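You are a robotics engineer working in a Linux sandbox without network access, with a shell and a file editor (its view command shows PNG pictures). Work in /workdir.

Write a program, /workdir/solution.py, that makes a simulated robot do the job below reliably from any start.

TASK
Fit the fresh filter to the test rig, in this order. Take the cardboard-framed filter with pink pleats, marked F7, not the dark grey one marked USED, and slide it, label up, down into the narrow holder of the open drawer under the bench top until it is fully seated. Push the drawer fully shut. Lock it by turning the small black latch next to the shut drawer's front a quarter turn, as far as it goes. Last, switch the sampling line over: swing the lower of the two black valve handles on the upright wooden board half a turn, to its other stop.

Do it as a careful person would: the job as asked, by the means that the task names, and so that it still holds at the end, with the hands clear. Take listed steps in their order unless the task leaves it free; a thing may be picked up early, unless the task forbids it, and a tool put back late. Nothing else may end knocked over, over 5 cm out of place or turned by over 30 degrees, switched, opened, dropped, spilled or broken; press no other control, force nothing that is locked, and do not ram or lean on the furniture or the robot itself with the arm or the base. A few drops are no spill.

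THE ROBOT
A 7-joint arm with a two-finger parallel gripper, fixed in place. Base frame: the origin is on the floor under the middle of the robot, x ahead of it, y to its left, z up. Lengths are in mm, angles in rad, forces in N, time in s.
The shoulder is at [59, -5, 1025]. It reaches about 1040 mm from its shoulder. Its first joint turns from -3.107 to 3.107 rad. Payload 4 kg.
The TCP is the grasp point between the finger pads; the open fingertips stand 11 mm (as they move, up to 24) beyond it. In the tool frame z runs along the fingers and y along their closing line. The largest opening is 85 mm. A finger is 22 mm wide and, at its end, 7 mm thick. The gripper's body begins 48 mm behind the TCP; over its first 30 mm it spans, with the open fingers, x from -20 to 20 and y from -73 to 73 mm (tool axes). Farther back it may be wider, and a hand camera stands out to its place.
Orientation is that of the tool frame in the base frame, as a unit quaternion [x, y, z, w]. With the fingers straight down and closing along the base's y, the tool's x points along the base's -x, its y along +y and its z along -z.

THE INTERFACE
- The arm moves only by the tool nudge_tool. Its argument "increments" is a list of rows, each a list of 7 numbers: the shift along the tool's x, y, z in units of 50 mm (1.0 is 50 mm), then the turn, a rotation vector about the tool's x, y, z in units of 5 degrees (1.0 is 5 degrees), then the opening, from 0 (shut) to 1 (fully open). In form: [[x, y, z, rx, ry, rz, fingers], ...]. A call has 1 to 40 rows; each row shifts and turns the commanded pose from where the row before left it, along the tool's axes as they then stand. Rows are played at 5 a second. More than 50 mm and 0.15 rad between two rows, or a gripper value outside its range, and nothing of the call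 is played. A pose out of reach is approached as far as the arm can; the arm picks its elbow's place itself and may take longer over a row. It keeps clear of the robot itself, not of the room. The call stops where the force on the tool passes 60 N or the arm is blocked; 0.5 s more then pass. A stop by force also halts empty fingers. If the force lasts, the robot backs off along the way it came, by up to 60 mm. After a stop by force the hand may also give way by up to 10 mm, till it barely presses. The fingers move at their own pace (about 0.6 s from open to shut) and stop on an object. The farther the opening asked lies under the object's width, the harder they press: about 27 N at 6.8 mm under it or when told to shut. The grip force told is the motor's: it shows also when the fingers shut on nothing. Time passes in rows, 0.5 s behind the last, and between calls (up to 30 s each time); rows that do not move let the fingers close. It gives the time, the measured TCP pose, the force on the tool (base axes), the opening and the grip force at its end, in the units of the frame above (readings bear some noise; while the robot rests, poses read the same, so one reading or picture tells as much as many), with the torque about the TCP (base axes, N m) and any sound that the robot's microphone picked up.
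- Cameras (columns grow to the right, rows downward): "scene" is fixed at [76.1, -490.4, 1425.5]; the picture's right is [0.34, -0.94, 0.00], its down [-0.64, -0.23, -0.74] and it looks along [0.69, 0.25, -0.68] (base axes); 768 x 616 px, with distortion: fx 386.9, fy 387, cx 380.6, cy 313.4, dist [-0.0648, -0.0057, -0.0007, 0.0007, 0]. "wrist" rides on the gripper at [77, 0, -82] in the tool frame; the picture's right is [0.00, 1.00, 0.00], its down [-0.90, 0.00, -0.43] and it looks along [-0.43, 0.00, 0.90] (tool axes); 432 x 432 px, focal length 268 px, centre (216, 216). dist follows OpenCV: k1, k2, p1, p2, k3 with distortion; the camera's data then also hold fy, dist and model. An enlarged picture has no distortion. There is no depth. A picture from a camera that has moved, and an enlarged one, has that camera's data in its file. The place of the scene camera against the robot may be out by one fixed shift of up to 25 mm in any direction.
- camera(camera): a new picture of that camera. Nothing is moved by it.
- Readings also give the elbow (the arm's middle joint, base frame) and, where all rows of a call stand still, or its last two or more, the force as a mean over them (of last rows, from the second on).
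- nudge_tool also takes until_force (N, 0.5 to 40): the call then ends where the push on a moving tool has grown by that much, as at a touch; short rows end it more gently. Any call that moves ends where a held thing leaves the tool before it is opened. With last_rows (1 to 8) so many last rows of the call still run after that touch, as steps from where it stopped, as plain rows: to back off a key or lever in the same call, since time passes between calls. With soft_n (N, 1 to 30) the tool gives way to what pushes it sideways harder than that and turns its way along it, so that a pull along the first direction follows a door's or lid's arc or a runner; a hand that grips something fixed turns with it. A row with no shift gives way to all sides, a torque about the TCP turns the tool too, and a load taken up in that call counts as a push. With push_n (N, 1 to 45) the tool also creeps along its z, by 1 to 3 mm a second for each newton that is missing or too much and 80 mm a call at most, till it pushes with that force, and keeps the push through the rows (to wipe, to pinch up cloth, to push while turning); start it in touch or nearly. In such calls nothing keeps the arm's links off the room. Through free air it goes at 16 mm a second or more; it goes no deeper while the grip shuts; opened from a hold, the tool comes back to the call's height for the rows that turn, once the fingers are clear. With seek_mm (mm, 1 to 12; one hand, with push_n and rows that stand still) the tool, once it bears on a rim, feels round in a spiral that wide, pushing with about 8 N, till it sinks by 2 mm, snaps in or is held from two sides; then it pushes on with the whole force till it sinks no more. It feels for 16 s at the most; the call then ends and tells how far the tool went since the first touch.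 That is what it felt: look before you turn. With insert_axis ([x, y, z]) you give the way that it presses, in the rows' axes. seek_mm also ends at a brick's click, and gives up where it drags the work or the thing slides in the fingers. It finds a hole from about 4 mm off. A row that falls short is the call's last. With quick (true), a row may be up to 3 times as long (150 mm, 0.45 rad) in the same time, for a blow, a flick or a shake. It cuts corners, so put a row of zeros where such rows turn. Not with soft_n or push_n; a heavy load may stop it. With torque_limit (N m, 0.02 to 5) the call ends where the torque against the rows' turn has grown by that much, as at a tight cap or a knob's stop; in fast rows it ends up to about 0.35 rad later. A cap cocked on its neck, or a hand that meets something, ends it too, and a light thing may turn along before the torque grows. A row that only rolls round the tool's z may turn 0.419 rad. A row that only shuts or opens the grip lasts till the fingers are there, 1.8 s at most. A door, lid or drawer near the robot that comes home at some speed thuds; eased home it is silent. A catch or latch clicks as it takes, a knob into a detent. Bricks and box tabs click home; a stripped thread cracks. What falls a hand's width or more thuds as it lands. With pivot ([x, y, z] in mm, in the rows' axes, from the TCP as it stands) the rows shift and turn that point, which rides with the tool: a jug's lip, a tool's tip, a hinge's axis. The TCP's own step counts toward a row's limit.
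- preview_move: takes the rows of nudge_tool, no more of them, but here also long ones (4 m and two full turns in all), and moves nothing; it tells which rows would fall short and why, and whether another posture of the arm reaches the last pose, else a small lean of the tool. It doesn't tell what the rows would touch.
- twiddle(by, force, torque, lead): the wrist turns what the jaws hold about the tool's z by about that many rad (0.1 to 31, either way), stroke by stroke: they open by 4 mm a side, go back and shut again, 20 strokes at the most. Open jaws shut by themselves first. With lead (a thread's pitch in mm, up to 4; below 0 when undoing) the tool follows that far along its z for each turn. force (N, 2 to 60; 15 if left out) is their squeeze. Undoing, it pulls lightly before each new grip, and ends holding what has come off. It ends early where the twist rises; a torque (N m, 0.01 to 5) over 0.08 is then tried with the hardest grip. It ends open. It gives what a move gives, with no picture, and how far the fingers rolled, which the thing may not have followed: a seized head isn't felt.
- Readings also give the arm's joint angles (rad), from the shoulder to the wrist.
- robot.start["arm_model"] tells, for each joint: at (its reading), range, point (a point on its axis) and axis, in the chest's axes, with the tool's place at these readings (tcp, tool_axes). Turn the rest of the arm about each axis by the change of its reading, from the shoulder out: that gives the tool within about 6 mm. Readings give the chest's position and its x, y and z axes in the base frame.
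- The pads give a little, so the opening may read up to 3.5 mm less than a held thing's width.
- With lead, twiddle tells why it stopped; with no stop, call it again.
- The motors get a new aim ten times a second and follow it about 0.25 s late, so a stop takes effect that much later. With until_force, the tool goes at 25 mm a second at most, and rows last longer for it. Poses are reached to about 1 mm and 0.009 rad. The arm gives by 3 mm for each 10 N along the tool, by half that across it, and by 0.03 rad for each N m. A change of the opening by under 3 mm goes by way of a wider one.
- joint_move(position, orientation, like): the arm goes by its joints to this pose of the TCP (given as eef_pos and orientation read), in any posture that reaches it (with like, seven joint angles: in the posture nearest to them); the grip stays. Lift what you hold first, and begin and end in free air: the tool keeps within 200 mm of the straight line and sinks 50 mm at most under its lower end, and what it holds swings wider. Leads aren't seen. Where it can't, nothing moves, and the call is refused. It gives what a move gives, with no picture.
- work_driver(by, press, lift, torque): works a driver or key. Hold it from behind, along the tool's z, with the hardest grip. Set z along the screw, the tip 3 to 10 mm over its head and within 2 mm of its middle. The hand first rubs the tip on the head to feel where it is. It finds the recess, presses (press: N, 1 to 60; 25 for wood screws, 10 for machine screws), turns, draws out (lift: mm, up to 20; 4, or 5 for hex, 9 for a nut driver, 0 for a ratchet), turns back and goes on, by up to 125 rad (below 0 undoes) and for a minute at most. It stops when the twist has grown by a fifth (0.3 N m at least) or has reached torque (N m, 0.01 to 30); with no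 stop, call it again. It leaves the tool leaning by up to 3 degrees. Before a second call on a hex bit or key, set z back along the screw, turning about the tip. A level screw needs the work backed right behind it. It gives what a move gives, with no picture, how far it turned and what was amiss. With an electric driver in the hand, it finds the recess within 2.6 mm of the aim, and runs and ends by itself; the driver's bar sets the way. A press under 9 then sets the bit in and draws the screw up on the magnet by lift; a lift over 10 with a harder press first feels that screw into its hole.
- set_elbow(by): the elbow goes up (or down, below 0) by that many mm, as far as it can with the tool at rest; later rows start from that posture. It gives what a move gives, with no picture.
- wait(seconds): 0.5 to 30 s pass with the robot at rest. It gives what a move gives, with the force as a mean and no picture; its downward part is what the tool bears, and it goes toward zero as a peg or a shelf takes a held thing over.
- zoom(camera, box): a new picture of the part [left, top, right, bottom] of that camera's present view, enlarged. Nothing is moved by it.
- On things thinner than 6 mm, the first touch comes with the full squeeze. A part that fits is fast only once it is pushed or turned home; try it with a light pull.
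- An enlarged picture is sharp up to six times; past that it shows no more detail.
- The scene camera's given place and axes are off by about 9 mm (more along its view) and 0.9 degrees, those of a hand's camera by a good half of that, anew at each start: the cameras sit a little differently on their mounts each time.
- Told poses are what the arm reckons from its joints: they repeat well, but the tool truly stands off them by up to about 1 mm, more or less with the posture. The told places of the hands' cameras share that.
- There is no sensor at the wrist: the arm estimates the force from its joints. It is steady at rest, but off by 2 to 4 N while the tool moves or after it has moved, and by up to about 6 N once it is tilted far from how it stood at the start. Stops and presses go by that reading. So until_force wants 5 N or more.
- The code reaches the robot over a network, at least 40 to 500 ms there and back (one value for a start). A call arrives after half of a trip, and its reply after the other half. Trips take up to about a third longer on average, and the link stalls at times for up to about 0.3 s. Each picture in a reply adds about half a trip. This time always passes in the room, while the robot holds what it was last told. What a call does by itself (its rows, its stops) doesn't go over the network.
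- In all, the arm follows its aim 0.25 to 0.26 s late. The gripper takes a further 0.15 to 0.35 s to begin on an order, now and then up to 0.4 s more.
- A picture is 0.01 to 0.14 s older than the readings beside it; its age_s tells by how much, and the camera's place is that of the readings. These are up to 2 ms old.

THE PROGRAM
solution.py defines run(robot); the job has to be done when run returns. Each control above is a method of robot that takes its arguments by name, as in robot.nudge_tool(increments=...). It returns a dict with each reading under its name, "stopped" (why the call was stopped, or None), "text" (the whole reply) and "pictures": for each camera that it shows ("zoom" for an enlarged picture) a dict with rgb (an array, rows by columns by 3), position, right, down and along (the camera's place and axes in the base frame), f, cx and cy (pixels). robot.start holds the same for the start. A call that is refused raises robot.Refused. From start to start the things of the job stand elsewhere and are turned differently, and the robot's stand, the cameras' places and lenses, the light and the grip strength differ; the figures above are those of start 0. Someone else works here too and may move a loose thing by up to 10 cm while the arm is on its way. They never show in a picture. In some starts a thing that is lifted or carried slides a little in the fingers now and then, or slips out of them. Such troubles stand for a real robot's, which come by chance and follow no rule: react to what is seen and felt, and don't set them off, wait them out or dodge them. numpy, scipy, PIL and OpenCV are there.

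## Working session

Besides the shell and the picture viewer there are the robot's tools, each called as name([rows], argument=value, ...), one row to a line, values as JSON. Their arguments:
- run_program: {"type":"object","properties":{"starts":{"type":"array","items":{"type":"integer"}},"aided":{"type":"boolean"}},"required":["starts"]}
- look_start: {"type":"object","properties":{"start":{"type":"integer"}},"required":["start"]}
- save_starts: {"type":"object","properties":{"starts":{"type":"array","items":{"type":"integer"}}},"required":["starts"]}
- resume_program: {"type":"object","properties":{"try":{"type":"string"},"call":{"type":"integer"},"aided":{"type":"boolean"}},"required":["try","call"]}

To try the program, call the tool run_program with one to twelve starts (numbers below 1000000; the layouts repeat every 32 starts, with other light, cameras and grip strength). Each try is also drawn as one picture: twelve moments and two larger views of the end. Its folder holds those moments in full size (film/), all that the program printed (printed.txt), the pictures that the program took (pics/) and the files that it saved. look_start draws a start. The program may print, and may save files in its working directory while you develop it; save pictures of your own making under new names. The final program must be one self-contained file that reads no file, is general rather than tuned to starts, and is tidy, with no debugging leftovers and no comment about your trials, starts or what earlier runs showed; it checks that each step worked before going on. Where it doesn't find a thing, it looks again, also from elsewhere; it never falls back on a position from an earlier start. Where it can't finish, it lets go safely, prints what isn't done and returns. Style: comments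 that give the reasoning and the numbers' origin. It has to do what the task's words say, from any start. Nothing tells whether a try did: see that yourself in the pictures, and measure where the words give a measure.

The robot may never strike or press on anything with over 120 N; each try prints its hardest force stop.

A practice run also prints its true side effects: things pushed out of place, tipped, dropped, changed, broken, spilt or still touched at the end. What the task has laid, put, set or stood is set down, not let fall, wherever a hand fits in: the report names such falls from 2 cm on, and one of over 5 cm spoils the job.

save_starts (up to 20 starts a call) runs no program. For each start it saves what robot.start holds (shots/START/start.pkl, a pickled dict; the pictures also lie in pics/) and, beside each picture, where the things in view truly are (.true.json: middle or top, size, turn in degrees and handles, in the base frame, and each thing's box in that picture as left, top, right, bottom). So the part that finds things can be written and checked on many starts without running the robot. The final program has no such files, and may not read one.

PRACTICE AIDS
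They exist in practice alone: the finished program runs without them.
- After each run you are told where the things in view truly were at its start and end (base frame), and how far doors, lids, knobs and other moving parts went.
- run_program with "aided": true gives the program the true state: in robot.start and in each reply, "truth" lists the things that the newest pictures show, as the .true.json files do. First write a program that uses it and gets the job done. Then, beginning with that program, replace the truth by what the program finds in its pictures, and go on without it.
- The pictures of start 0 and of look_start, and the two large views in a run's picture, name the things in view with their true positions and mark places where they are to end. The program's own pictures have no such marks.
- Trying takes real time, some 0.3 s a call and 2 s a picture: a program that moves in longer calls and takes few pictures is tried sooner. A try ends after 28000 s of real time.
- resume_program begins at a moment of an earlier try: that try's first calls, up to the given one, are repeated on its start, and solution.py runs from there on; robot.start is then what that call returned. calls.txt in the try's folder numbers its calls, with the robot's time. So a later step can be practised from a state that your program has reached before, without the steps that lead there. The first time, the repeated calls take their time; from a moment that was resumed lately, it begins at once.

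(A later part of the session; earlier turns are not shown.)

```bash
cd /workdir; ls -la . src; cat build.sh; cat src/a_geom.py src/b_rig.py
```

```text
.:
total 244
drwxr-xr-x  8 agent agent  4096 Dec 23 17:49 .
drwxr-xr-x 22 root  root   4096 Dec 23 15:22 ..
drwxr-xr-x  2 agent agent  4096 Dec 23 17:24 __pycache__
-rw-r--r--  1 agent agent  1245 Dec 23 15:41 ba0.py
-rw-r--r--  1 agent agent  4267 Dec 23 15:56 ba1.pkl
-rw-r--r--  1 agent agent  4638 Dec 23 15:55 ba1.py
-rw-r--r--  1 agent agent  2284 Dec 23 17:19 ba2.py
-rwxr-xr-x  1 agent agent   162 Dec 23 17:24 build.sh
-rw-r--r--  1 agent agent  3355 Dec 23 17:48 dev.py
-rw-r--r--  1 agent agent  1312 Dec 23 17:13 devlib.py
-rw-r--r--  1 agent agent   922 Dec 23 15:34 e1.py
-rw-r--r--  1 agent agent  1955 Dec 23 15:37 e2.py
-rw-r--r--  1 agent agent  1029 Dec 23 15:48 e3.py
-rw-r--r--  1 agent agent  2963 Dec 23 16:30 e4.py
-rw-r--r--  1 agent agent   863 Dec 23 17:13 e5.py
-rw-r--r--  1 agent agent  1075 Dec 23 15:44 hand1.py
-rw-r--r--  1 agent agent   227 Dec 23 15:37 k1.py
-rw-r--r--  1 agent agent   663 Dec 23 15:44 k2.py
-rw-r--r--  1 agent agent  1152 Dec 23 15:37 kin0.py
-rw-r--r--  1 agent agent  3359 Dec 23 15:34 lib0.py
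-rw-r--r--  1 agent agent   508 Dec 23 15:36 mont.py
drwxr-xr-x  2 agent agent  4096 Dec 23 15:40 pics
drwxr-xr-x 20 agent agent  4096 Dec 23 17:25 runs
drwxr-xr-x 34 agent agent  4096 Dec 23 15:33 shots
-rw-r--r--  1 agent agent 61237 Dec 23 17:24 solution.py
drwxr-xr-x  2 agent agent  4096 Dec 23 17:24 src
drwxr-xr-x  3 agent agent  4096 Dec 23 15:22 start0
-rw-r--r--  1 agent agent   612 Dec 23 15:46 t1.py
-rw-r--r--  1 agent agent   776 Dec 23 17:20 t10.py
-rw-r--r--  1 agent agent   278 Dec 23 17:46 t11.py
-rw-r--r--  1 agent agent   979 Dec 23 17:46 t12.py
-rw-r--r--  1 agent agent  1060 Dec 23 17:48 t13.py
-rw-r--r--  1 agent agent   593 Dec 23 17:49 t14.py
-rw-r--r--  1 agent agent  1234 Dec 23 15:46 t2.py
-rw-r--r--  1 agent agent  1050 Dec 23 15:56 t3.py
-rw-r--r--  1 agent agent  1049 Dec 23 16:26 t4.py
-rw-r--r--  1 agent agent   379 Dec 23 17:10 t5.py
-rw-r--r--  1 agent agent   628 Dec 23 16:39 t6.py
-rw-r--r--  1 agent agent   942 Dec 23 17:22 t7.py
-rw-r--r--  1 agent agent  1379 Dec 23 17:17 t8.py
-rw-r--r--  1 agent agent  1395 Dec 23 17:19 t9.py
-rw-r--r--  1 agent agent   998 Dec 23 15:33 tab.py
-rw-r--r--  1 agent agent  2844 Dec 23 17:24 trace_dev.txt
-rw-r--r--  1 agent agent  2993 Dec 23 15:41 tri.py
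-rw-r--r--  1 agent agent   443 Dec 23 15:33 truth.py

src:
total 80
drwxr-xr-x 2 agent agent  4096 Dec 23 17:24 .
drwxr-xr-x 8 agent agent  4096 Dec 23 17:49 ..
-rw-r--r-- 1 agent agent  4487 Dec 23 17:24 a_geom.py
-rw-r--r-- 1 agent agent  3015 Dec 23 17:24 b_rig.py
-rw-r--r-- 1 agent agent  2647 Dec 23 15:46 c_kin.py
-rw-r--r-- 1 agent agent 11108 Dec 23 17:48 d_vis.py
-rw-r--r-- 1 agent agent 10255 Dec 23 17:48 e_arm.py
-rw-r--r-- 1 agent agent 10517 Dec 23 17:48 f_see.py
-rw-r--r-- 1 agent agent  7792 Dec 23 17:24 g_plan.py
-rw-r--r-- 1 agent agent  9804 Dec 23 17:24 h_job.py
#!/bin/bash
cd /workdir; if [ "$1" = dev ]; then cat src/*.py trace_dev.txt > solution.py; else cat src/*.py > solution.py; fi; python3 -m py_compile solution.py
import itertools
from collections import namedtuple
from contextlib import suppress
from functools import partial

import cv2
import numpy as np
from scipy.ndimage import map_coordinates, maximum_filter
from scipy.optimize import least_squares
from scipy.spatial.transform import Rotation

X, Y, Z = np.eye(3)


class Trouble(Exception):
    """A step can't be done, or didn't work."""


# ---------------------------------------------------------------- geometry
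# Poses are 4x4 matrices, lengths mm.

def unit(v):
    return np.asarray(v, float) / np.linalg.norm(v)


def pose(p=(0, 0, 0), turn=(0, 0, 0)):
    """A place, and a turn given as a rotation vector or matrix."""
    T = np.eye(4)
    turn = np.asarray(turn, float)
    T[:3, :3] = turn if turn.ndim == 2 else Rotation.from_rotvec(turn).as_matrix()
    T[:3, 3] = p
    return T


def aim(p, z, x):
    """The pose at p with its z along z and its x as near as may be to x."""
    z = unit(z)
    x = unit(x - z * np.dot(x, z))
    return pose(p, np.column_stack([x, np.cross(z, x), z]))


def inv(T):
    return np.linalg.inv(T)


def apply(T, points):
    return np.asarray(points, float) @ T[:3, :3].T + T[:3, 3]


def rotvec(T):
    return Rotation.from_matrix(T[..., :3, :3]).as_rotvec()


def shifted(T, by):
    return pose(by) @ T


def turned(T, about, turn):
    return pose(about, turn) @ pose(-np.asarray(about, float)) @ T


def apart(A, B):
    """How far two poses differ, in mm; a turn counts as it moves a point 60 mm out, a filter's end."""
    return np.linalg.norm((A - B)[:3, 3]) + 60 * np.linalg.norm(rotvec(inv(A) @ B))


def between(A, B, step, angle):
    """Evenly spaced poses on the straight way from A (left out) to B."""
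    shift, turn = B[:3, 3] - A[:3, 3], rotvec(inv(A) @ B)
    n = int(np.ceil(max(np.linalg.norm(shift) / step, np.linalg.norm(turn) / angle, 1e-6)))
    return [shifted(A @ pose(turn=turn * k / n), shift * k / n) for k in range(1, n + 1)]


def filled(course, step, angle):
    return [course[0]] + [T for A, B in zip(course, course[1:]) for T in between(A, B, step, angle)]


Box = namedtuple("Box", "pose half")


def box(x0, x1, y0, y1, z0, z1):
    low, high = np.array([x0, y0, z0], float), np.array([x1, y1, z1], float)
    return Box(pose((low + high) / 2), (high - low) / 2)


def rod(a, b):
    """A box that is just the line from a to b."""
    return Box(aim((a + b) / 2, b - a, Y), np.array([0, 0, np.linalg.norm(b - a) / 2]))


def moved(T, boxes):
    return [Box(T @ b.pose, b.half) for b in boxes]


def distance_to(boxes, points):
    """Signed distance from each point to the nearest box."""
    best = np.full(points.shape[:-1], np.inf)
    for b in boxes:
        d = np.abs(apply(inv(b.pose), points)) - b.half
        best = np.minimum(best, np.linalg.norm(np.maximum(d, 0), axis=-1) + np.minimum(d.max(-1), 0))
    return best


def beads(a, b, radius, spacing=None):
    """Spheres (x, y, z, radius) strung from a to b."""
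    n = int(np.ceil(np.linalg.norm(np.subtract(b, a)) / (spacing or radius))) + 1
    return [(*p, radius) for p in np.linspace(a, b, n)]


def hand_spheres(opening):
    """The hand in the tool frame, as measured in enlarged pictures of it."""
    out = beads((0, 0, -100), (0, 0, -250), 39, 25)          # body and wrist
    out += beads((0, -25, -85), (0, 25, -85), 20, 50)        # palm
    out += [(78, 0, -92, 20), (50, 0, -103, 11)]             # camera and its bracket
    out += beads((57, -30, -143), (57, 30, -143), 20)        # housing behind the camera
    for y in (-5, 5):
        out += beads((-39, y, -102), (-39, y, -84), 15, 18)  # box on the far side
    # Each finger is a four-bar linkage whose 57 mm inner link swings as it shuts.
    swing = np.arcsin((opening / 2 - 6.7) / 57.1)
    drive = 0.678 - swing
    joint = np.array([opening / 2 + 6.5, -81 + 57.1 * np.cos(swing)])
    heel = joint + (19, -7)
    knuckle = np.array([30.6, -87]) + 31.7 * np.array([np.cos(drive - 0.12), np.sin(drive - 0.12)])
    links = [(joint, joint + (0, 41), 5), ((13.2, -81), joint, 13), (joint, heel, 7),
             (heel, knuckle, 7), ((45, -85), knuckle, 3)]
    for (a, b, x), sx, sy in itertools.product(links, (-1, 1), (-1, 1)):
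        out += beads((sx * x, sy * a[0], a[1]), (sx * x, sy * b[0], b[1]), 7, 11)
    return np.array(out)


def fingertip(opening):
    """How far the fingertips stand beyond the TCP: 11 mm open, 23 to 24 shut."""
    return np.sqrt(57.1 ** 2 - (opening / 2 - 6.7) ** 2) - 33.5


# ---------------------------------------------------------------- the rig
# The rig is one rigid piece of furniture. Its frame: origin on the floor under the latch's
# pivot, x to the right along the bench, y into the bench, z up. The sizes of its parts were
# measured from pictures; where it stands before the robot is found anew each time.

BENCH_TOP = 900.0
BENCH = [box(-1005, 787, -3.4, 557, 820.5, 898.9),                                      # top and apron
         box(-397, -223.5, -3.6, 13.5, 0, 821), box(693.5, 787, -3.6, 13.5, 0, 821),    # legs
         box(-223.5, 693, -2.6, 9.7, 0, 98.3)]                                          # sill
BOARD = box(-381.7, -203.1, 191.4, 191.6, 899.8, 1134.1)
# The drawer, pulled right out.
TRAVEL = 390.0
FRONT_Y = -387.6
FRONT = box(-120.4, -21.8, FRONT_Y, -378, 682, 815.8)
PULL = box(-81, -71, -429, -387, 709, 789)
HOLDER = [box(-98.6, -33.4, -378, 49, 687.7, 694),                                      # tray
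          box(-98.8, -88.2, -180.5, -54.2, 694, 707.4), box(-44, -33.4, -180.5, -54.2, 694, 707.4),  # rails
          box(-99, -33.2, -54.3, -45.9, 694, 735.9), box(-98.7, -33.5, -188.9, -180.8, 694, 736),    # ends
          box(-80.4, -51.8, -196.8, -180.7, 694, 793), box(-98.8, -33.5, -201.9, -198.9, 694, 793.3)]  # post, plate
LANDMARKS = BENCH + [BOARD, FRONT] + HOLDER
# A filter's frame: origin in its middle, x along it, y against the label's arrow, z to the label.
FILTER = box(-60, 60, -18, 18, -50, 50)
FILTER_PARTS = [box(-60, 60, -18, -16.7, -50, 50),                                      # black gasket
                box(-60, 60, -16.7, 18, -50, -44), box(-60, 60, -16.7, 18, -44, 44), box(-60, 60, -16.7, 18, 44, 50)]
SEAT = pose((-66.1, -117.5, 744.5), Z * np.pi / 2)
# Latch (unlocked) and lower valve (long end to the right): both turn about the rig's y.
LATCH = np.array([0, -14, 750.0])
LATCH_PARTS = [box(-17.6, 17.6, -24, -4, 745.3, 754.7), box(-8, 8, -2, -0.5, 742, 792.5)]  # knob, tongue
VALVE = np.array([-288, 166, 972.0])
VALVE_OUTLINE = [rod(VALVE + (a, 0, side * b), VALVE + (c, 0, side * d))
                 for a, b, c, d in ((-24, 0, -2, 13), (-2, 13, 46, 8)) for side in (1, -1)]
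# What the arm keeps clear of: the bench, the counter to its left, the apparatus at the back,
# the wall, the board and its upper valve.
ROOM = [box(-1100, 790, -3, 600, 815, 900), box(-1100, -223, -3, 600, 0, 815), box(-223, 790, 15, 600, 0, 815),
        box(-2500, -985, -235, 600, 0, 1100), box(-2500, 790, 215, 600, 900, 1210),
        box(-2500, 2500, 550, 700, 0, 2500), box(-382, -203, 191, 250, 900, 1137), box(-333, -256, 158, 191, 1077, 1101)]
CONTROLS = [box(-20, 20, -24, 15, 742, 795), box(-312, -240, 158, 191, 959, 985)]
ANY_FILTER = box(-560, 480, -5, 210, 900, 1000)  # wherever one may stand on the bench
DRAWER = HOLDER + [FRONT, PULL]
# The robot's own stand and mast, in the base frame.
STAND = [box(-100, 160, -140, 230, 0, 745), box(-95, -10, 100, 205, 740, 1450), box(-95, 80, 40, 210, 1440, 1640)]
```

```bash
cd /workdir; cat src/c_kin.py src/d_vis.py
```

```text
# ---------------------------------------------------------------- the arm's model

class Model:
    """The arm's kinematics in the base frame, for many postures (rows of q) at once."""

    def __init__(self, start):
        m = start["arm_model"]
        chest = pose(start["chest position"], np.array(start["chest axes"]).T)
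        self.zero = np.array(m["at"])
        self.low, self.high = np.array(m["range"]).T
        self.points = apply(chest, m["point"])
        self.axes = np.array([unit(chest[:3, :3] @ a) for a in m["axis"]])
        self.tool = chest @ pose(m["tcp"], Rotation.from_matrix(np.array(m["tool_axes"]).T).as_matrix())

    def forward(self, q):
        """The tool's poses, and a point and the axis of each joint."""
        T = np.tile(np.eye(4), (len(q), 1, 1))
        points, axes = [], []
        for i, (p, a) in enumerate(zip(self.points, self.axes)):
            points.append(T[:, :3, :3] @ p + T[:, :3, 3])
            axes.append(T[:, :3, :3] @ a)
            K = np.cross(np.eye(3), a)
            by = (q[:, i] - self.zero[i])[:, None, None]
            step = np.tile(np.eye(4), (len(q), 1, 1))
            step[:, :3, :3] += np.sin(by) * K + (1 - np.cos(by)) * (K @ K)
            step[:, :3, 3] = p - step[:, :3, :3] @ p
            T = T @ step
        return T @ self.tool, np.stack(points, 1), np.stack(axes, 1)

    def solve(self, goal, q, rounds):
        """Least-motion steps towards the goal, which is also how the robot plays rows.
        Gives the postures and which of them got there."""
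        for k in range(rounds + 1):
            T, points, axes = self.forward(q)
            # 300 mm weigh as much as a radian: about the lever from the wrist to the TCP.
            miss = np.hstack([(goal[:3, 3] - T[:, :3, 3]) / 300, rotvec(goal @ inv(T))])
            there = np.linalg.norm(miss, axis=1) < 2e-3
            if there.all() or k == rounds:
                return q, there
            Jt = np.concatenate([np.cross(axes, T[:, None, :3, 3] - points) / 300, axes], 2)
            dq = (Jt @ np.linalg.solve(Jt.transpose(0, 2, 1) @ Jt + 1e-3 * np.eye(6), miss[..., None]))[..., 0]
            q = np.clip(q + dq / np.maximum(1, np.abs(dq).max(1, keepdims=True) / 0.5), self.low, self.high)

    def links(self, q):
        """Centres of spheres (radius LINK) along the upper arm, forearm and wrist."""
        T, points, _ = self.forward(q)
        ends = [points[:, 1], points[:, 3], points[:, 5], (T @ [0, 0, -260, 1])[:, :3]]
        runs = [np.linspace(a, b, n, axis=1)[:, 1:] for a, b, n in zip(ends, ends[1:], (10, 8, 2))]
        return T, np.concatenate(runs, 1)


LINK = 52


# ---------------------------------------------------------------- pictures

class View:
    """A picture without distortion, and its camera's told pose in the base frame."""

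    def __init__(self, picture, on_hand, blockers):
        self.K = np.array([[picture["f"], 0, picture["cx"]],
                           [0, picture.get("fy", picture["f"]), picture["cy"]], [0, 0, 1]])
        rgb = np.ascontiguousarray(picture["rgb"], np.uint8)
        usable = np.full(rgb.shape[:2], 255, np.uint8)
        if picture.get("dist") is not None:
            rgb, usable = (cv2.undistort(a, self.K, np.array(picture["dist"], float)) for a in (rgb, usable))
        axes = np.column_stack([picture["right"], picture["down"], picture["along"]])
        self.told = pose(picture["position"], Rotation.from_matrix(axes).as_matrix())
        self.on_hand = on_hand
        self.rgb = rgb.astype(np.float32)
        # Blank out the robot's own parts (spheres), so that their outlines match nothing.
        centres = apply(inv(self.told), blockers[:, :3])
        for c, radius in zip(centres, blockers[:, 3]):
            if c[2] > radius + 5:
                ring = c + radius * BALL
                cv2.fillConvexPoly(usable, cv2.convexHull(self.pixels(ring).astype(np.int32)), 0)
        self.usable = cv2.erode(usable, np.ones((5, 5), np.uint8), borderValue=0) == 255
        # The root evens out contrast between the lit bench top and the shade under it.
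        smooth = cv2.GaussianBlur(16 * np.sqrt(self.rgb), (0, 0), 0.8)
        self.gx, self.gy = (cv2.Sobel(smooth, cv2.CV_32F, *d, scale=1 / 8) for d in ((1, 0), (0, 1)))

    def pixels(self, points):
        """Pixels of points given in the camera's frame (pixel centres at whole numbers)."""
        return (points @ self.K.T)[..., :2] / np.maximum(points[..., 2:], 1e-3) - 0.5

    def sees(self, px):
        h, w = self.usable.shape
        col, row = np.rint(np.clip(px, -1, 9999)).astype(int).T
        return (self.usable[row.clip(0, h - 1), col.clip(0, w - 1)] & (col >= 0) & (col < w) & (row >= 0) & (row < h)).T


BALL = np.array([unit(d) for d in itertools.product((-1, 0, 1), repeat=3) if any(d)])


def sample(image, px):
    flat = px.reshape(-1, 2)
    out = np.stack([map_coordinates(image[..., c], flat.T[::-1], order=1, mode="nearest") for c in range(3)], -1)
    return out.reshape(*px.shape[:-1], 3)


def box_edges(boxes, spacing):
    """Points along all edges of the boxes, and the stretch of edge (a vector) that each stands for."""
    points, directions = [], []
    for b, k, s, t in itertools.product(boxes, range(3), (-1, 1), (-1, 1)):
        n = max(1, int(round(2 * b.half[k] / spacing)))
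        local = np.zeros((n, 3))
        local[:, k], local[:, k - 1], local[:, k - 2] = (2 * np.arange(n) + 1) / n - 1, s, t
        points.append(apply(b.pose, local * b.half))
        directions.append(np.tile(b.pose[:3, k] * 2 * b.half[k] / n, (n, 1)))
    return np.vstack(points), np.vstack(directions)


def unhidden(points, eye, boxes):
    """Which points can be seen from the eye. The boxes are shrunk so as not to hide their own near edges."""
    free = np.ones(len(points), bool)
    for b in boxes:
        to_box = inv(b.pose)
        start = apply(to_box, eye)
        ray = apply(to_box, points) - start + 1e-9
        core = np.maximum(b.half - 0.4, 0)
        t0, t1 = (-core - start) / ray, (core - start) / ray
        enter, leave = np.minimum(t0, t1).max(1), np.maximum(t0, t1).min(1)
        free &= (enter > leave) | (enter > 0.9999) | (leave < 0)
    return free


def project_edges(view, camera, points, directions):
    """Pixels and unit normals in the picture of edge points, and which lie in it."""
    local = apply(inv(camera), points)
    px = view.pixels(local)
    along = view.pixels(local + 0.1 * directions @ camera[:3, :3]) - px
    normal = along[..., ::-1] * (-1, 1) / (np.linalg.norm(along, axis=-1, keepdims=True) + 1e-9)
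    return px, normal, (local[..., 2] > 30) & view.sees(px)


def shown_edges(view, camera, boxes, hiders=(), gap=3):
    """The boxes' edge points that the camera has in view, thinned to lie `gap` pixels apart."""
    points, directions = box_edges(boxes, 2)
    px, _, shown = project_edges(view, camera, points, directions)
    shown &= unhidden(points, camera[:3, 3], boxes + list(hiders))
    length = np.linalg.norm(view.pixels(apply(inv(camera), points + directions)) - px, axis=1) * shown
    keep = np.diff(np.floor(np.cumsum(length) / gap), prepend=0) > 0
    return points[keep], directions[keep] * np.maximum(1, gap / length[keep, None])


def edges_on(view, camera, half):
    """The sharp edges that the picture shows on a box of this half size: points and directions in its frame."""
    gx, gy = view.gx.mean(2), view.gy.mean(2)
    slope = np.hypot(gx, gy)
    sharp = slope - cv2.GaussianBlur(slope, (0, 0), 3) > 1  # shadows and glare have soft borders
    rows, cols = np.nonzero(cv2.Canny((10 * gx).astype(np.int16), (10 * gy).astype(np.int16), 15, 30, L2gradient=True) * sharp)
    normal = np.column_stack([gx[rows, cols], gy[rows, cols]]) / slope[rows, cols, None]
    px = np.column_stack([cols, rows]).astype(float)
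    offset, found = find_edges(view, px, normal, 1)
    px += offset[:, None] * normal
    rays, nearby = (np.column_stack([p + 0.5, np.ones(len(p))]) @ inv(view.K).T @ camera[:3, :3].T
                    for p in (px, px + 3 * normal[:, ::-1] * (1, -1)))
    t0, t1 = (-half - camera[:3, 3]) / rays, (half - camera[:3, 3]) / rays
    depth = np.minimum(t0, t1).max(1, keepdims=True)
    hit = np.flatnonzero(found & (depth[:, 0] < np.maximum(t0, t1).min(1)))[::3]
    return (camera[:3, 3] + depth * rays)[hit], (depth * (nearby - rays))[hit]


def find_edges(view, px, normal, reach):
    """How far along its normal the picture's edge lies from each pixel, and whether there is one."""
    offsets = np.arange(-reach - 1, reach + 1.1, 0.5)
    tangent = normal[:, ::-1] * (1, -1)
    grid = (px[:, None, None] + offsets[:, None, None] * normal[:, None, None]
            + np.array([-1.5, 0, 1.5])[:, None] * tangent[:, None, None])
    gx, gy = sample(view.gx, grid).mean(2), sample(view.gy, grid).mean(2)
    across, along = (np.sqrt(((gx * d[:, None, :1] + gy * d[:, None, 1:]) ** 2).mean(2)) for d in (normal, tangent))
    before, at, after = across[:, :-2], across[:, 1:-1], across[:, 2:]
    # An edge: a peak of the slope, above the grain, that runs within 27 degrees of the model's.
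    peak = (at >= before) & (at > after) & (at > 1.5) & (at > 2 * along[:, 1:-1])
    merit = peak * np.sqrt(at) * np.exp(-(offsets[1:-1] / reach) ** 2)
    pick = np.arange(len(px)), merit.argmax(1)
    fine = 0.25 * (before[pick] - after[pick]) / np.minimum(before[pick] - 2 * at[pick] + after[pick], -1e-6)
    return offsets[1:-1][pick[1]] + fine, peak[pick]


BINS = 12  # edge directions, 15 degrees apart


def edge_maps(view, slack):
    """For each direction, how well an edge runs within `slack` pixels. The local mean is taken off,
    so that cables and other clutter, which have edges everywhere, count for nothing."""
    maps = []
    for angle in np.arange(BINS) * np.pi / BINS:
        c, s = float(np.cos(angle)), float(np.sin(angle))
        across, along = (np.sqrt((g * g).mean(2)) for g in (view.gx * c + view.gy * s, view.gy * c - view.gx * s))
        edge = np.tanh(np.maximum(across - 3 * along - 0.5, 0) / 2) * view.usable
        edge = cv2.dilate(edge, cv2.getStructuringElement(cv2.MORPH_ELLIPSE, (2 * slack - 1, 2 * slack - 1)))
        edge = cv2.GaussianBlur(edge, (0, 0), slack / 2)
        maps.append((edge - cv2.blur(edge, (10 * slack + 11,) * 2)) * view.usable)
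    return np.pad(maps, ((0, 0), (1, 1), (1, 1)))


def matches(view, maps, cameras, points, directions):
    """For each pose of the camera, how many pixels of the model's edges fall on edges of the picture.
    `directions` are as long as the stretch that each point stands for."""
    out, cameras = [], cameras.reshape(-1, 4, 4)
    for some in np.array_split(cameras, len(cameras) * len(points) // 200000 + 1):
        turn, eye = some[:, :3, :3], some[:, None, :3, 3]
        local = (points - eye) @ turn
        px = view.pixels(local)
        along = view.pixels(local + 0.1 * directions @ turn) - px
        bins = np.rint(np.arctan2(-along[..., 0], along[..., 1]) * BINS / np.pi).astype(int) % BINS
        col, row = (np.rint(px[..., k].clip(-1, maps.shape[2 - k] - 2)).astype(int) + 1 for k in (0, 1))
        worth = maps[bins, row, col] * 10 * np.hypot(along[..., 0], along[..., 1]) * (local[..., 2] > 30)
        out.append(worth.sum(1))
    return np.concatenate(out)


def on_floor(xs, ys, yaws, z=0.0):
    """Upright poses on a grid, as an array [x, y, yaw, 4, 4]."""
    x, y, yaw = np.meshgrid(xs, ys, yaws, indexing="ij")
    T = np.tile(np.eye(4), (*x.shape, 1, 1))
    T[..., 0, 0], T[..., 0, 1], T[..., 1, 0], T[..., 1, 1] = np.cos(yaw), -np.sin(yaw), np.sin(yaw), np.cos(yaw)
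    T[..., 0, 3], T[..., 1, 3], T[..., 2, 3] = x, y, z
    return T


def peaks(score, poses, cells, count):
    """The best poses of a grid that are so many cells from any better one, each with its score."""
    score = score.reshape(poses.shape[:3])
    tops = score == maximum_filter(score, 2 * np.array(cells) + 1, mode=("nearest", "nearest", "wrap"))
    order = np.argsort(-score[tops])[:count]
    return list(zip(poses[tops][order], score[tops][order]))


Sight = namedtuple("Sight", "view camera points directions")  # camera(unknowns) is its pose in the points' frame


def fit(sights, spread, reaches, start=None):
    """The unknowns, `spread` about zero beforehand, that lay the model's edges on those of the pictures:
    robust Gauss-Newton, looking for edges within ever fewer pixels.
    Also gives, for each sight, how many edge points were in view and the share that found an edge."""
    spread = np.array(spread, float)
    x = np.zeros(len(spread)) if start is None else np.array(start, float)
    for reach in reaches:
        slopes, misses, tally = [], [], []
        for s in sights:
            px, normal, inside = project_edges(s.view, s.camera(x), s.points, s.directions)
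            points, px, normal = s.points[inside], px[inside], normal[inside]
            miss, found = find_edges(s.view, px, normal, reach)
            moves = [s.view.pixels(apply(inv(s.camera(x + d)), points)) - px for d in np.diag(spread / 100)]
            slopes.append(100 * (np.array(moves) * normal).sum(2).T[found])
            misses.append(miss[found])
            tally.append((len(points), (found & (np.abs(miss) < 1.2)).sum() / max(1, len(points))))
        J, miss, step = np.vstack(slopes), np.concatenate(misses), np.zeros(len(x))
        for _ in range(4):
            # Neighbours on one edge err together, so a point counts as good to 3 pixels only.
            weight = 1 / (1 + ((miss - J @ step) / (0.35 * reach)) ** 2) ** 2 / 3 ** 2
            step = np.linalg.solve(J.T * weight @ J + np.eye(len(x)), J.T * weight @ miss - x / spread)
        x = x + step * spread
    return x, np.array(tally)
```

```bash
cd /workdir; cat src/e_arm.py src/f_see.py
```

```text
# ---------------------------------------------------------------- moving

class Arm:
    """Plans and makes moves. Poses are given in the rig's frame, `self.rig` in the base frame."""

    def __init__(self, robot):
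        self.robot = robot
        self.model = Model(robot.start)
        self.rig = np.eye(4)
        self.random = np.random.default_rng(0)
        self.grip = 85.0  # the opening last asked for
        self.note(robot.start)

    def note(self, reply):
        self.reply = reply
        self.q = np.array(reply["joint angles"])
        self.in_base = pose(reply["eef_pos"], Rotation.from_quat(reply["orientation"]).as_matrix())
        self.opening = reply["opening"]
        return reply

    @property
    def tool(self):
        return inv(self.rig) @ self.in_base

    @property
    def force(self):
        return self.rig[:3, :3].T @ self.reply["contact_force"]

    def clearance(self, q, boxes, hand=None):
        """The least gap of each posture's links (and hand) to the boxes and to the robot itself."""
        T, links = self.model.links(q)
        boxes = moved(self.rig, boxes) + STAND
        gap = distance_to(boxes, links).min(1) - LINK
        # The hand as two balls against the upper arm and the column under the shoulder.
        balls = (T @ np.array([[0, 0, -10, 1], [15, 0, -110, 1]]).T)[:, :3].transpose(0, 2, 1)
        column = np.broadcast_to(self.model.points[0] + np.outer([-100, 0, 100], Z), (len(q), 3, 3))
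        own = np.concatenate([links[:, :7], column], 1)
        gap = np.minimum(gap, np.linalg.norm(balls[:, :, None] - own[:, None], axis=-1).min((1, 2)) - LINK - 85)
        return gap if hand is None else np.minimum(gap, hand_gap(T, hand, boxes))

    def postures(self, course, boxes, seeds=None):
        """Postures from which the tool can follow the course of poses, best first, with their costs."""
        model = self.model
        if seeds is None:
            # Around the present posture and anywhere, but with the upper arm leaning forward.
            low = np.where(np.arange(7) == 1, -0.3, model.low)
            seeds = np.vstack([self.q, self.q + self.random.normal(0, 0.5, (23, 7)),
                               self.random.uniform(low, model.high, (120, 7))])
        q, there = model.solve(self.rig @ course[0], seeds, 40)
        q = first = q[there]
        cost = np.abs(q - self.q).max(1) + 0.3 * np.abs(q - self.q).sum(1)
        worst = np.zeros(len(q))
        for T in filled(course, 40, 0.2):
            if not len(q):
                break
            before = q
            q, there = model.solve(self.rig @ T, q, 6)
            slack = np.minimum(q - model.low, model.high - q).min(1)
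            gap = self.clearance(q, boxes)
            # Shun joint stops, a stretched elbow or straight wrist (joints race there), and near things.
            worst = np.maximum(worst, 25 * np.maximum(0.3 - slack, 0) + 10 * np.maximum(0.5 - q[:, 3], 0)
                               + 10 * np.maximum(0.3 - np.abs(q[:, 5]), 0) + 0.1 * np.maximum(60 - gap, 0))
            keep = there & (slack > 0.06) & (gap > 15) & (np.abs(q - before).max(1) < 0.6)
            q, first, cost, worst = q[keep], first[keep], cost[keep], worst[keep]
        order = np.argsort(cost + worst)
        return (cost + worst)[order], first[order]

    def within_reach(self, course):
        """A quick test: the wrist, 310 mm behind the TCP, stays 265 to 728 mm from the shoulder."""
        wrists = (self.rig @ np.array(course) @ [0, 0, -310, 1])[:, :3]
        spans = np.linalg.norm(wrists - self.model.points[1], axis=1)
        return 265 < spans.min() and spans.max() < 728

    def choose(self, options, boxes, tries=8):
        """The best of the options (cost, course, ...), and the postures that suit it; or None."""
        best, lowest = None, np.inf
        for option in sorted(options, key=lambda option: option[0]):
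            if option[0] + 1.5 > lowest or (best and tries <= 0):
                break
            tries -= 1
            costs, postures = self.postures(option[1], boxes)
            if len(costs) and option[0] + costs[0] < lowest:
                best, lowest = (option, postures), option[0] + costs[0]
        return best

    def route(self, goal, boxes):
        """Postures on a free way to the goal: straight if possible, else by two random trees."""
        hand = hand_spheres(self.opening)
        need = min(30, self.clearance(np.array([self.q, goal]), boxes, hand).min() - 3)

        def free(a, b):
            steps = np.linspace(a, b, int(np.abs(b - a).sum() / 0.06) + 2)
            return self.clearance(steps, boxes, hand).min() > need

        trees = [[[self.q]], [[goal]]]  # each node is the chain of postures from its root
        way = [self.q, goal] if free(self.q, goal) else None
        for k in range(3000):
            if way:
                break
            grow, other = trees[k % 2], trees[1 - k % 2]
            target = self.q + (goal - self.q) * self.random.uniform(size=7) + self.random.normal(0, 0.3 + k / 600, 7)
            target = np.clip(target, self.model.low + 0.15, self.model.high - 0.15)
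            chain = min(grow, key=lambda c: np.linalg.norm(c[-1] - target))
            new = chain[-1] + (target - chain[-1]) * min(1, 0.7 / np.linalg.norm(target - chain[-1]))
            if free(chain[-1], new):
                grow.append(chain + [new])
                meet = min(other, key=lambda c: np.linalg.norm(c[-1] - new))
                if free(new, meet[-1]):
                    way = (chain + [new] + meet[::-1])[::-1 if k % 2 else 1]
        if not way:
            return None
        short, at = [way[0]], 0
        while at < len(way) - 1:
            at = next(k for k in range(len(way) - 1, at, -1) if k == at + 1 or free(way[at], way[k]))
            short.append(way[at])
        return short

    def hops(self, a, b):
        """Split a joint move until the tool's way is nearly straight: then the robot takes it as it is."""
        p = self.model.forward(np.linspace(a, b, 9))[0][:, :3, 3]
        bulge = np.linalg.norm(p - np.linspace(p[0], p[-1], 9), axis=1).max()
        if bulge < 50 and p[:, 2].min() > p[[0, -1], 2].min() - 25:
            return [b]
        return self.hops(a, (a + b) / 2) + self.hops((a + b) / 2, b)

    def travel(self, way, goal):
        """Go by the joints through these postures; the last is for the tool's pose `goal`."""
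        stops = [q for a, b in zip(way, way[1:]) for q in self.hops(a, b)]
        for q in stops:
            T = self.rig @ goal if q is stops[-1] else self.model.forward(q[None])[0][0]
            self.note(self.robot.joint_move(position=T[:3, 3].tolist(), like=q.tolist(),
                                            orientation=Rotation.from_matrix(T[:3, :3]).as_quat().tolist()))
            if self.reply["stopped"]:
                raise Trouble("the arm was stopped on its way: " + self.reply["stopped"])

    def go(self, options, boxes, passed=()):
        """Travel to the start of the best of the options, in a posture that suits its whole course, and give
        that option; None if there is none. The course may touch the `passed` boxes, the way there may not."""
        for _ in range(5):
            best = self.choose(options, boxes)
            if best is None:
                return None
            option, postures = best
            way = next(filter(None, (self.route(q, boxes + list(passed)) for q in postures[:2])), None)
            if way:
                with suppress(self.robot.Refused):
                    self.travel(way, option[1][0])
                    return option
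            options = [other for other in options if other is not option]
        return None

    def move(self, *course, step=30.0, angle=0.12, rest=0, **options):
        """Straight moves through the poses, `step` mm a row at most. Tells why it was stopped, if it was."""
        rows, at = [], self.tool
        for goal in course:
            for T in between(at, goal, step, angle):
                by = inv(at) @ T
                rows.append([*(by[:3, 3] / 50), *(rotvec(by) / np.radians(5)), self.grip / 85])
                at = T
        rows += [[0] * 6 + [self.grip / 85]] * rest
        self.heard = ""
        for k in range(0, len(rows), 40):
            self.note(self.robot.nudge_tool(increments=np.array(rows[k:k + 40], float).tolist(), **options))
            self.heard += self.reply.get("heard") or ""
            if self.reply["stopped"]:
                return self.reply["stopped"]
        return None

    def glide(self, *course, **options):
        """A move that should meet nothing."""
        stopped = self.move(*course, **options)
        if stopped or apart(self.tool, course[-1]) > 8:
            raise Trouble("a move didn't get there: " + (stopped or "it is out of reach"))

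    def fingers(self, opening):
        self.grip = float(opening)
        self.move(rest=2)

    def look(self, camera="wrist", reply=None, holding=False):
        """A picture, with the robot's own parts blanked out; but what is held is in front of the fingers."""
        reply = reply or self.robot.camera(camera=camera)
        hand = hand_spheres(self.opening)
        parts = np.column_stack([apply(self.in_base, hand[:, :3]), hand[:, 3]])
        if camera == "wrist":
            parts = parts[(hand[:, 0] < 30) & (not holding)]
        else:
            links = self.model.links(self.q[None])[1][0]
            parts = np.vstack([parts, np.column_stack([links, np.full(len(links), LINK)])])
        return View(reply["pictures"][camera], camera == "wrist", parts)


def hand_gap(poses, spheres, boxes):
    """The least gap to the boxes of the spheres, carried by the tool, at each of its poses."""
    poses = np.asarray(poses)
    centres = spheres[:, :3] @ poses[:, :3, :3].transpose(0, 2, 1) + poses[:, None, :3, 3]
    return (distance_to(boxes, centres) - spheres[:, 3]).min(1)


EYE = pose((77, 0, -82), np.array([[0, 1, 0], [-0.9029, 0, -0.4299], [-0.4299, 0, 0.9029]]).T)


def looking(eye, target, up):
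    """The tool's pose that puts the wrist camera at the eye, aimed at the target."""
    along = np.subtract(target, eye)
    return aim(eye, along, np.cross(along, up)) @ inv(EYE)


# ---------------------------------------------------------------- finding things

# How far the cameras sit off their told poses (three shifts, three turns).
SCENE_SPREAD = [13, 13, 16, 0.011, 0.011, 0.011]
WRIST_SPREAD = [4, 4, 5, 0.007, 0.007, 0.007]


def small(x):
    """A correction: three shifts and three turns."""
    return pose(x[:3], x[3:6])


def level(x):
    """A correction on a level surface: two shifts and a turn."""
    return pose((x[0], x[1], 0), Z * x[2])


def front_edges(boxes, spacing):
    """The edges that show from anywhere before the bench and above it."""
    points, directions = box_edges(boxes, spacing)
    shown = np.all([unhidden(points, np.array([x, -700, 1400.0]), boxes) for x in (-700, 300)], 0)
    return points[shown], directions[shown]


def best_fit(view, spread, found):
    """Of the best-scoring stands (poses of the base in the rig's frame, with the camera's height error),
    the one that fits best once refined: the rig's pose, the camera's in the rig's frame, and the tally."""
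    fits = []
    for stand, _ in sorted(found, key=lambda pair: -pair[1])[:6]:
        rig = inv(shifted(stand, -stand[2, 3] * Z))
        sight = Sight(view, lambda x: inv(rig @ level(x[6:])) @ view.told @ small(x),
                      *shown_edges(view, stand @ view.told, LANDMARKS))
        x, tally = fit([sight], spread + [60, 60, 0.05], (6, 5, 4, 3, 3, 2, 2),
                       start=[*(stand[2, 3] * view.told[2, :3]), 0, 0, 0, 0, 0, 0])
        fits.append((rig @ level(x[6:]), sight.camera(x), tally[0]))
    return max(fits, key=lambda f: f[2].prod())


def rig_from_afar(view, spread):
    """Seek the rig in a wide picture: the robot may face any way, from any place where it could reach the drawer."""
    maps = edge_maps(view, 3)
    whole = front_edges(BENCH + [BOARD, FRONT] + HOLDER[:1], 20)
    points, directions = front_edges(BENCH, 30)
    long = (np.abs(directions[:, 0]) > 1) & (points[:, 2] > 800)

    def best(stands, model, cells, count):
        return peaks(matches(view, maps, stands @ view.told, *model), stands, cells, count)

    # The bench's long edges tell the heading and the distance; all else then tells the place along it.
    # The camera's errors in height and tilt add up to as much as 35 mm, so its height is searched too.
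    found = []
    for z in (-32, -16, 0, 16, 32):
        for T, _ in best(on_floor([-400], np.arange(-1000, -150, 10), np.radians(np.arange(360)), z),
                         (points[long], directions[long]), (0, 2, 2), 4):
            found += best(on_floor(np.arange(-1100, 700, 10), T[1, 3] + np.arange(-10, 11, 10),
                                   rotvec(T)[2] + np.radians((-0.7, 0, 0.7)), z), whole, (4, 2, 2), 2)
    return best_fit(view, spread, found)


def rig_from_near(view, rough):
    """Seek the rig in a wrist picture, within 60 mm and 2.4 degrees of its rough pose."""
    model = shown_edges(view, inv(rough) @ view.told, LANDMARKS, gap=10)
    maps, found = edge_maps(view, 3), []
    for z in (-10, 0, 10):
        stands = on_floor(np.arange(-60, 61, 4), np.arange(-60, 61, 4), np.radians(np.arange(-3, 4) * 0.8), z) @ inv(rough)
        found += peaks(matches(view, maps, stands @ view.told, *model), stands, (2, 2, 3), 3)
    return best_fit(view, WRIST_SPREAD, found)


class Eyes:
    """Keeps the rig's pose (arm.rig) and the wrist camera's true seat up to date with the pictures so far."""

    def __init__(self, arm, pairs):
        """The pairs are (view, the camera's pose as that view alone tells it)."""
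        self.arm = arm
        self.rough = arm.rig
        self.spread = np.array(WRIST_SPREAD + [40, 40, 0.04])
        self.sights = []

        def misfit(x):
            errors = [inv(alone) @ self.camera(view, x) for view, alone in pairs]
            return np.concatenate([x / self.spread] + [[*E[:3, 3], *(300 * rotvec(E))] for E in errors])

        # Corrections to the camera's seat (six) and to the rig's rough pose (three).
        self.x = least_squares(misfit, np.zeros(9), x_scale=self.spread).x
        self.learn([view for view, _ in pairs])

    def camera(self, view, x=None):
        """Where the picture was taken from, in the rig's frame."""
        x = self.x if x is None else x
        return inv(self.rough @ level(x[6:])) @ view.told @ small(x)

    def learn(self, views):
        self.sights += [Sight(view, partial(self.camera, view), *shown_edges(view, self.camera(view), LANDMARKS))
                        for view in views]
        self.x, _ = fit(self.sights, self.spread, (4, 3, 2, 2), self.x)
        self.arm.rig = self.rough @ level(self.x[6:])

    def track(self, view, edges, at, free, spread):
        """The pose, near `at`, of a thing with these edges, and the share of them that were seen there.
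        `free` turns the unknowns into a correction of that pose."""
        camera = self.camera(view)
        x, tally = fit([Sight(view, lambda x: inv(at @ free(x)) @ camera, *edges)], spread, (6, 4, 3, 2, 2))
        return at @ free(x), tally[0, 1] * (tally[0, 0] >= 20)

    def refine(self, view, parts, at, free, spread, hiders=()):
        """The same for a thing made of boxes."""
        edges = shown_edges(view, inv(at) @ self.camera(view), parts, moved(inv(at), hiders))
        return self.track(view, edges, at, free, spread)

    def labels(self, view, x0, x1, y0, y1, z):
        """Upright filters with their tops at height z, found by their labels, which stand out far better
        than cream card on a white bench: {text: pose}."""
        xs, ys = np.arange(x0 - 50, x1 + 50, LABEL_PIXEL), np.arange(y1 + 50, y0 - 50, -LABEL_PIXEL)
        px = view.pixels(apply(inv(self.camera(view)), np.stack(np.broadcast_arrays(xs, ys[:, None], z), -1)))
        grey, seen = 16 * np.sqrt(sample(view.rgb, px).mean(2)), view.sees(px).astype(np.float32)
        # Ink is what is darker than all round it within 6 mm; glare only pales it, so its depth is capped.
        grey = cv2.GaussianBlur(np.where(seen, grey, 255), (0, 0), 0.5)
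        paper = cv2.morphologyEx(grey, cv2.MORPH_CLOSE, np.ones((9, 9), np.uint8))
        dark = np.tanh(3 * (paper - grey) / (paper + 10))
        yaws, likeness = np.arange(0, 360, 5), []
        for yaw in yaws:
            turn = cv2.getRotationMatrix2D(np.subtract(LABEL_PATCH.shape, 1) / 2, yaw - 90.0, 1)
            patch, *inks = (cv2.warpAffine(a, turn, a.shape) for a in (LABEL_PATCH, *LABELS.values()))
            patch /= patch.sum()
            # Normalised correlation over the patch; the constant keeps faint grain from scoring.
            spread = np.sqrt(np.abs(cv2.filter2D(dark * dark, -1, patch) - cv2.filter2D(dark, -1, patch) ** 2) + 0.05 ** 2)
            whole = cv2.filter2D(seen, -1, patch) > 0.8
            inks = [ink - (ink * patch).sum() for ink in inks]
            likeness.append([whole * cv2.filter2D(dark, -1, ink * patch / np.sqrt((ink * ink * patch).sum())) / spread
                             for ink in inks])
        likeness, found = np.array(likeness), {}
        best = maximum_filter(likeness.max((0, 1)), 15)
        for k, text in enumerate(LABELS):
            wins = likeness[:, k] * (likeness[:, k] == best)
            turn, row, col = np.unravel_index(wins.argmax(), wins.shape)
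            at = pose((xs[col], ys[row], z - 50), Z * np.radians(yaws[turn]))
            at, share = self.refine(view, FILTER_PARTS, at, level, (2, 2, 0.04))
            # A label scores 0.83 or more; dark clutter may reach 0.8, but has no filter's edges round it.
            if wins.max() > 0.79 and share > 0.35:
                found[text] = at
        return found

    def in_hand(self, view, edges, tool, last):
        """The pose in the tool's frame of a held thing with these edges, or None if they don't show.
        Between flat pads it can only slide along the tool's x and z and pitch about its y."""
        on_end = pose(turn=X * np.pi / 2)  # stands a level grid in that plane
        slides = np.arange(-24, 24.1, 1.5)
        places = tool @ on_end @ on_floor(slides, slides, np.radians(np.arange(-30, 30.1, 1.5))) @ inv(on_end) @ last
        every = len(edges[0]) // 120 + 1
        score = matches(view, edge_maps(view, 5), inv(places) @ self.camera(view), *(a[::every] for a in edges))
        fits = [self.track(view, edges, T, small, (5, 0.2, 5, 0.002, 0.08, 0.002))
                for T in [tool @ last] + [T for T, _ in peaks(score, places, (1, 1, 1), 5)]]
        at, share = max(fits, key=lambda pair: pair[1])
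        return inv(tool) @ at if share > 0.45 else None

    def turn_of(self, view, parts, centre):
        """By how much these parts stand turned about the rig's y through the centre, or None."""
        angles = np.radians(np.arange(-180, 180, 3))
        turns = np.array([turned(np.eye(4), centre, Y * a) for a in angles])
        score = matches(view, edge_maps(view, 3), inv(turns) @ self.camera(view), *box_edges(parts, 4))
        at, share = self.refine(view, parts, turns[score.argmax()],
                                lambda x: turned(pose(x[:3]), centre, Y * x[3]), (1, 1, 1, 0.05))
        return rotvec(at)[1] if share > 0.35 else None


LABEL_PIXEL = 1.5  # mm


def label(width, *strokes):
    """The ink on a filter's top: pen strokes over an arrow. The points are mm (right, down) from the
    top's middle, as measured in a close picture; it is drawn at 4 pixels a mm and then shrunk."""
    arrow = (-13, 19.3), (3, 19.3), (3, 14.7), (12.3, 23.2), (3, 31.7), (3, 27.1), (-13, 27.1)
    arrow, *strokes = ((195 + 4 * np.array(line)).astype(np.int32) for line in (arrow, *strokes))
    ink = cv2.polylines(cv2.fillPoly(np.zeros((390, 390), np.uint8), [arrow], 255), strokes, False, 255, int(4 * width))
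    return cv2.GaussianBlur(cv2.resize(ink, (65, 65), interpolation=cv2.INTER_AREA).astype(np.float32), (0, 0), 0.8)


LABELS = {"F7": label(2.8, [(-12, 3), (-12, -12), (-3, -12)], [(-12, -3.7), (-3, -3.7)],
                      [(2, -12), (10.4, -12), (6, -3), (4.8, 3)]),
          "USED": label(1.1, [(-13, -8.3), (-13, -1.7), (-8.5, -1.7), (-8.5, -8.3)],
                        [(-1.5, -8.3), (-6, -8.3), (-6, -5.5), (-1.5, -4.5), (-1.5, -1.7), (-6, -1.7)],
                        [(5.5, -8.3), (1, -8.3), (1, -5), (5, -5), (1, -5), (1, -1.7), (5.5, -1.7)],
                        [(7.7, -8.3), (7.7, -1.7), (12.5, -2.5), (12.5, -7.5), (7.7, -8.3)])}
LABEL_PATCH = np.pad(np.ones((55, 21), np.float32), ((4, 6), (22, 22)))  # the label and blank card round it
```

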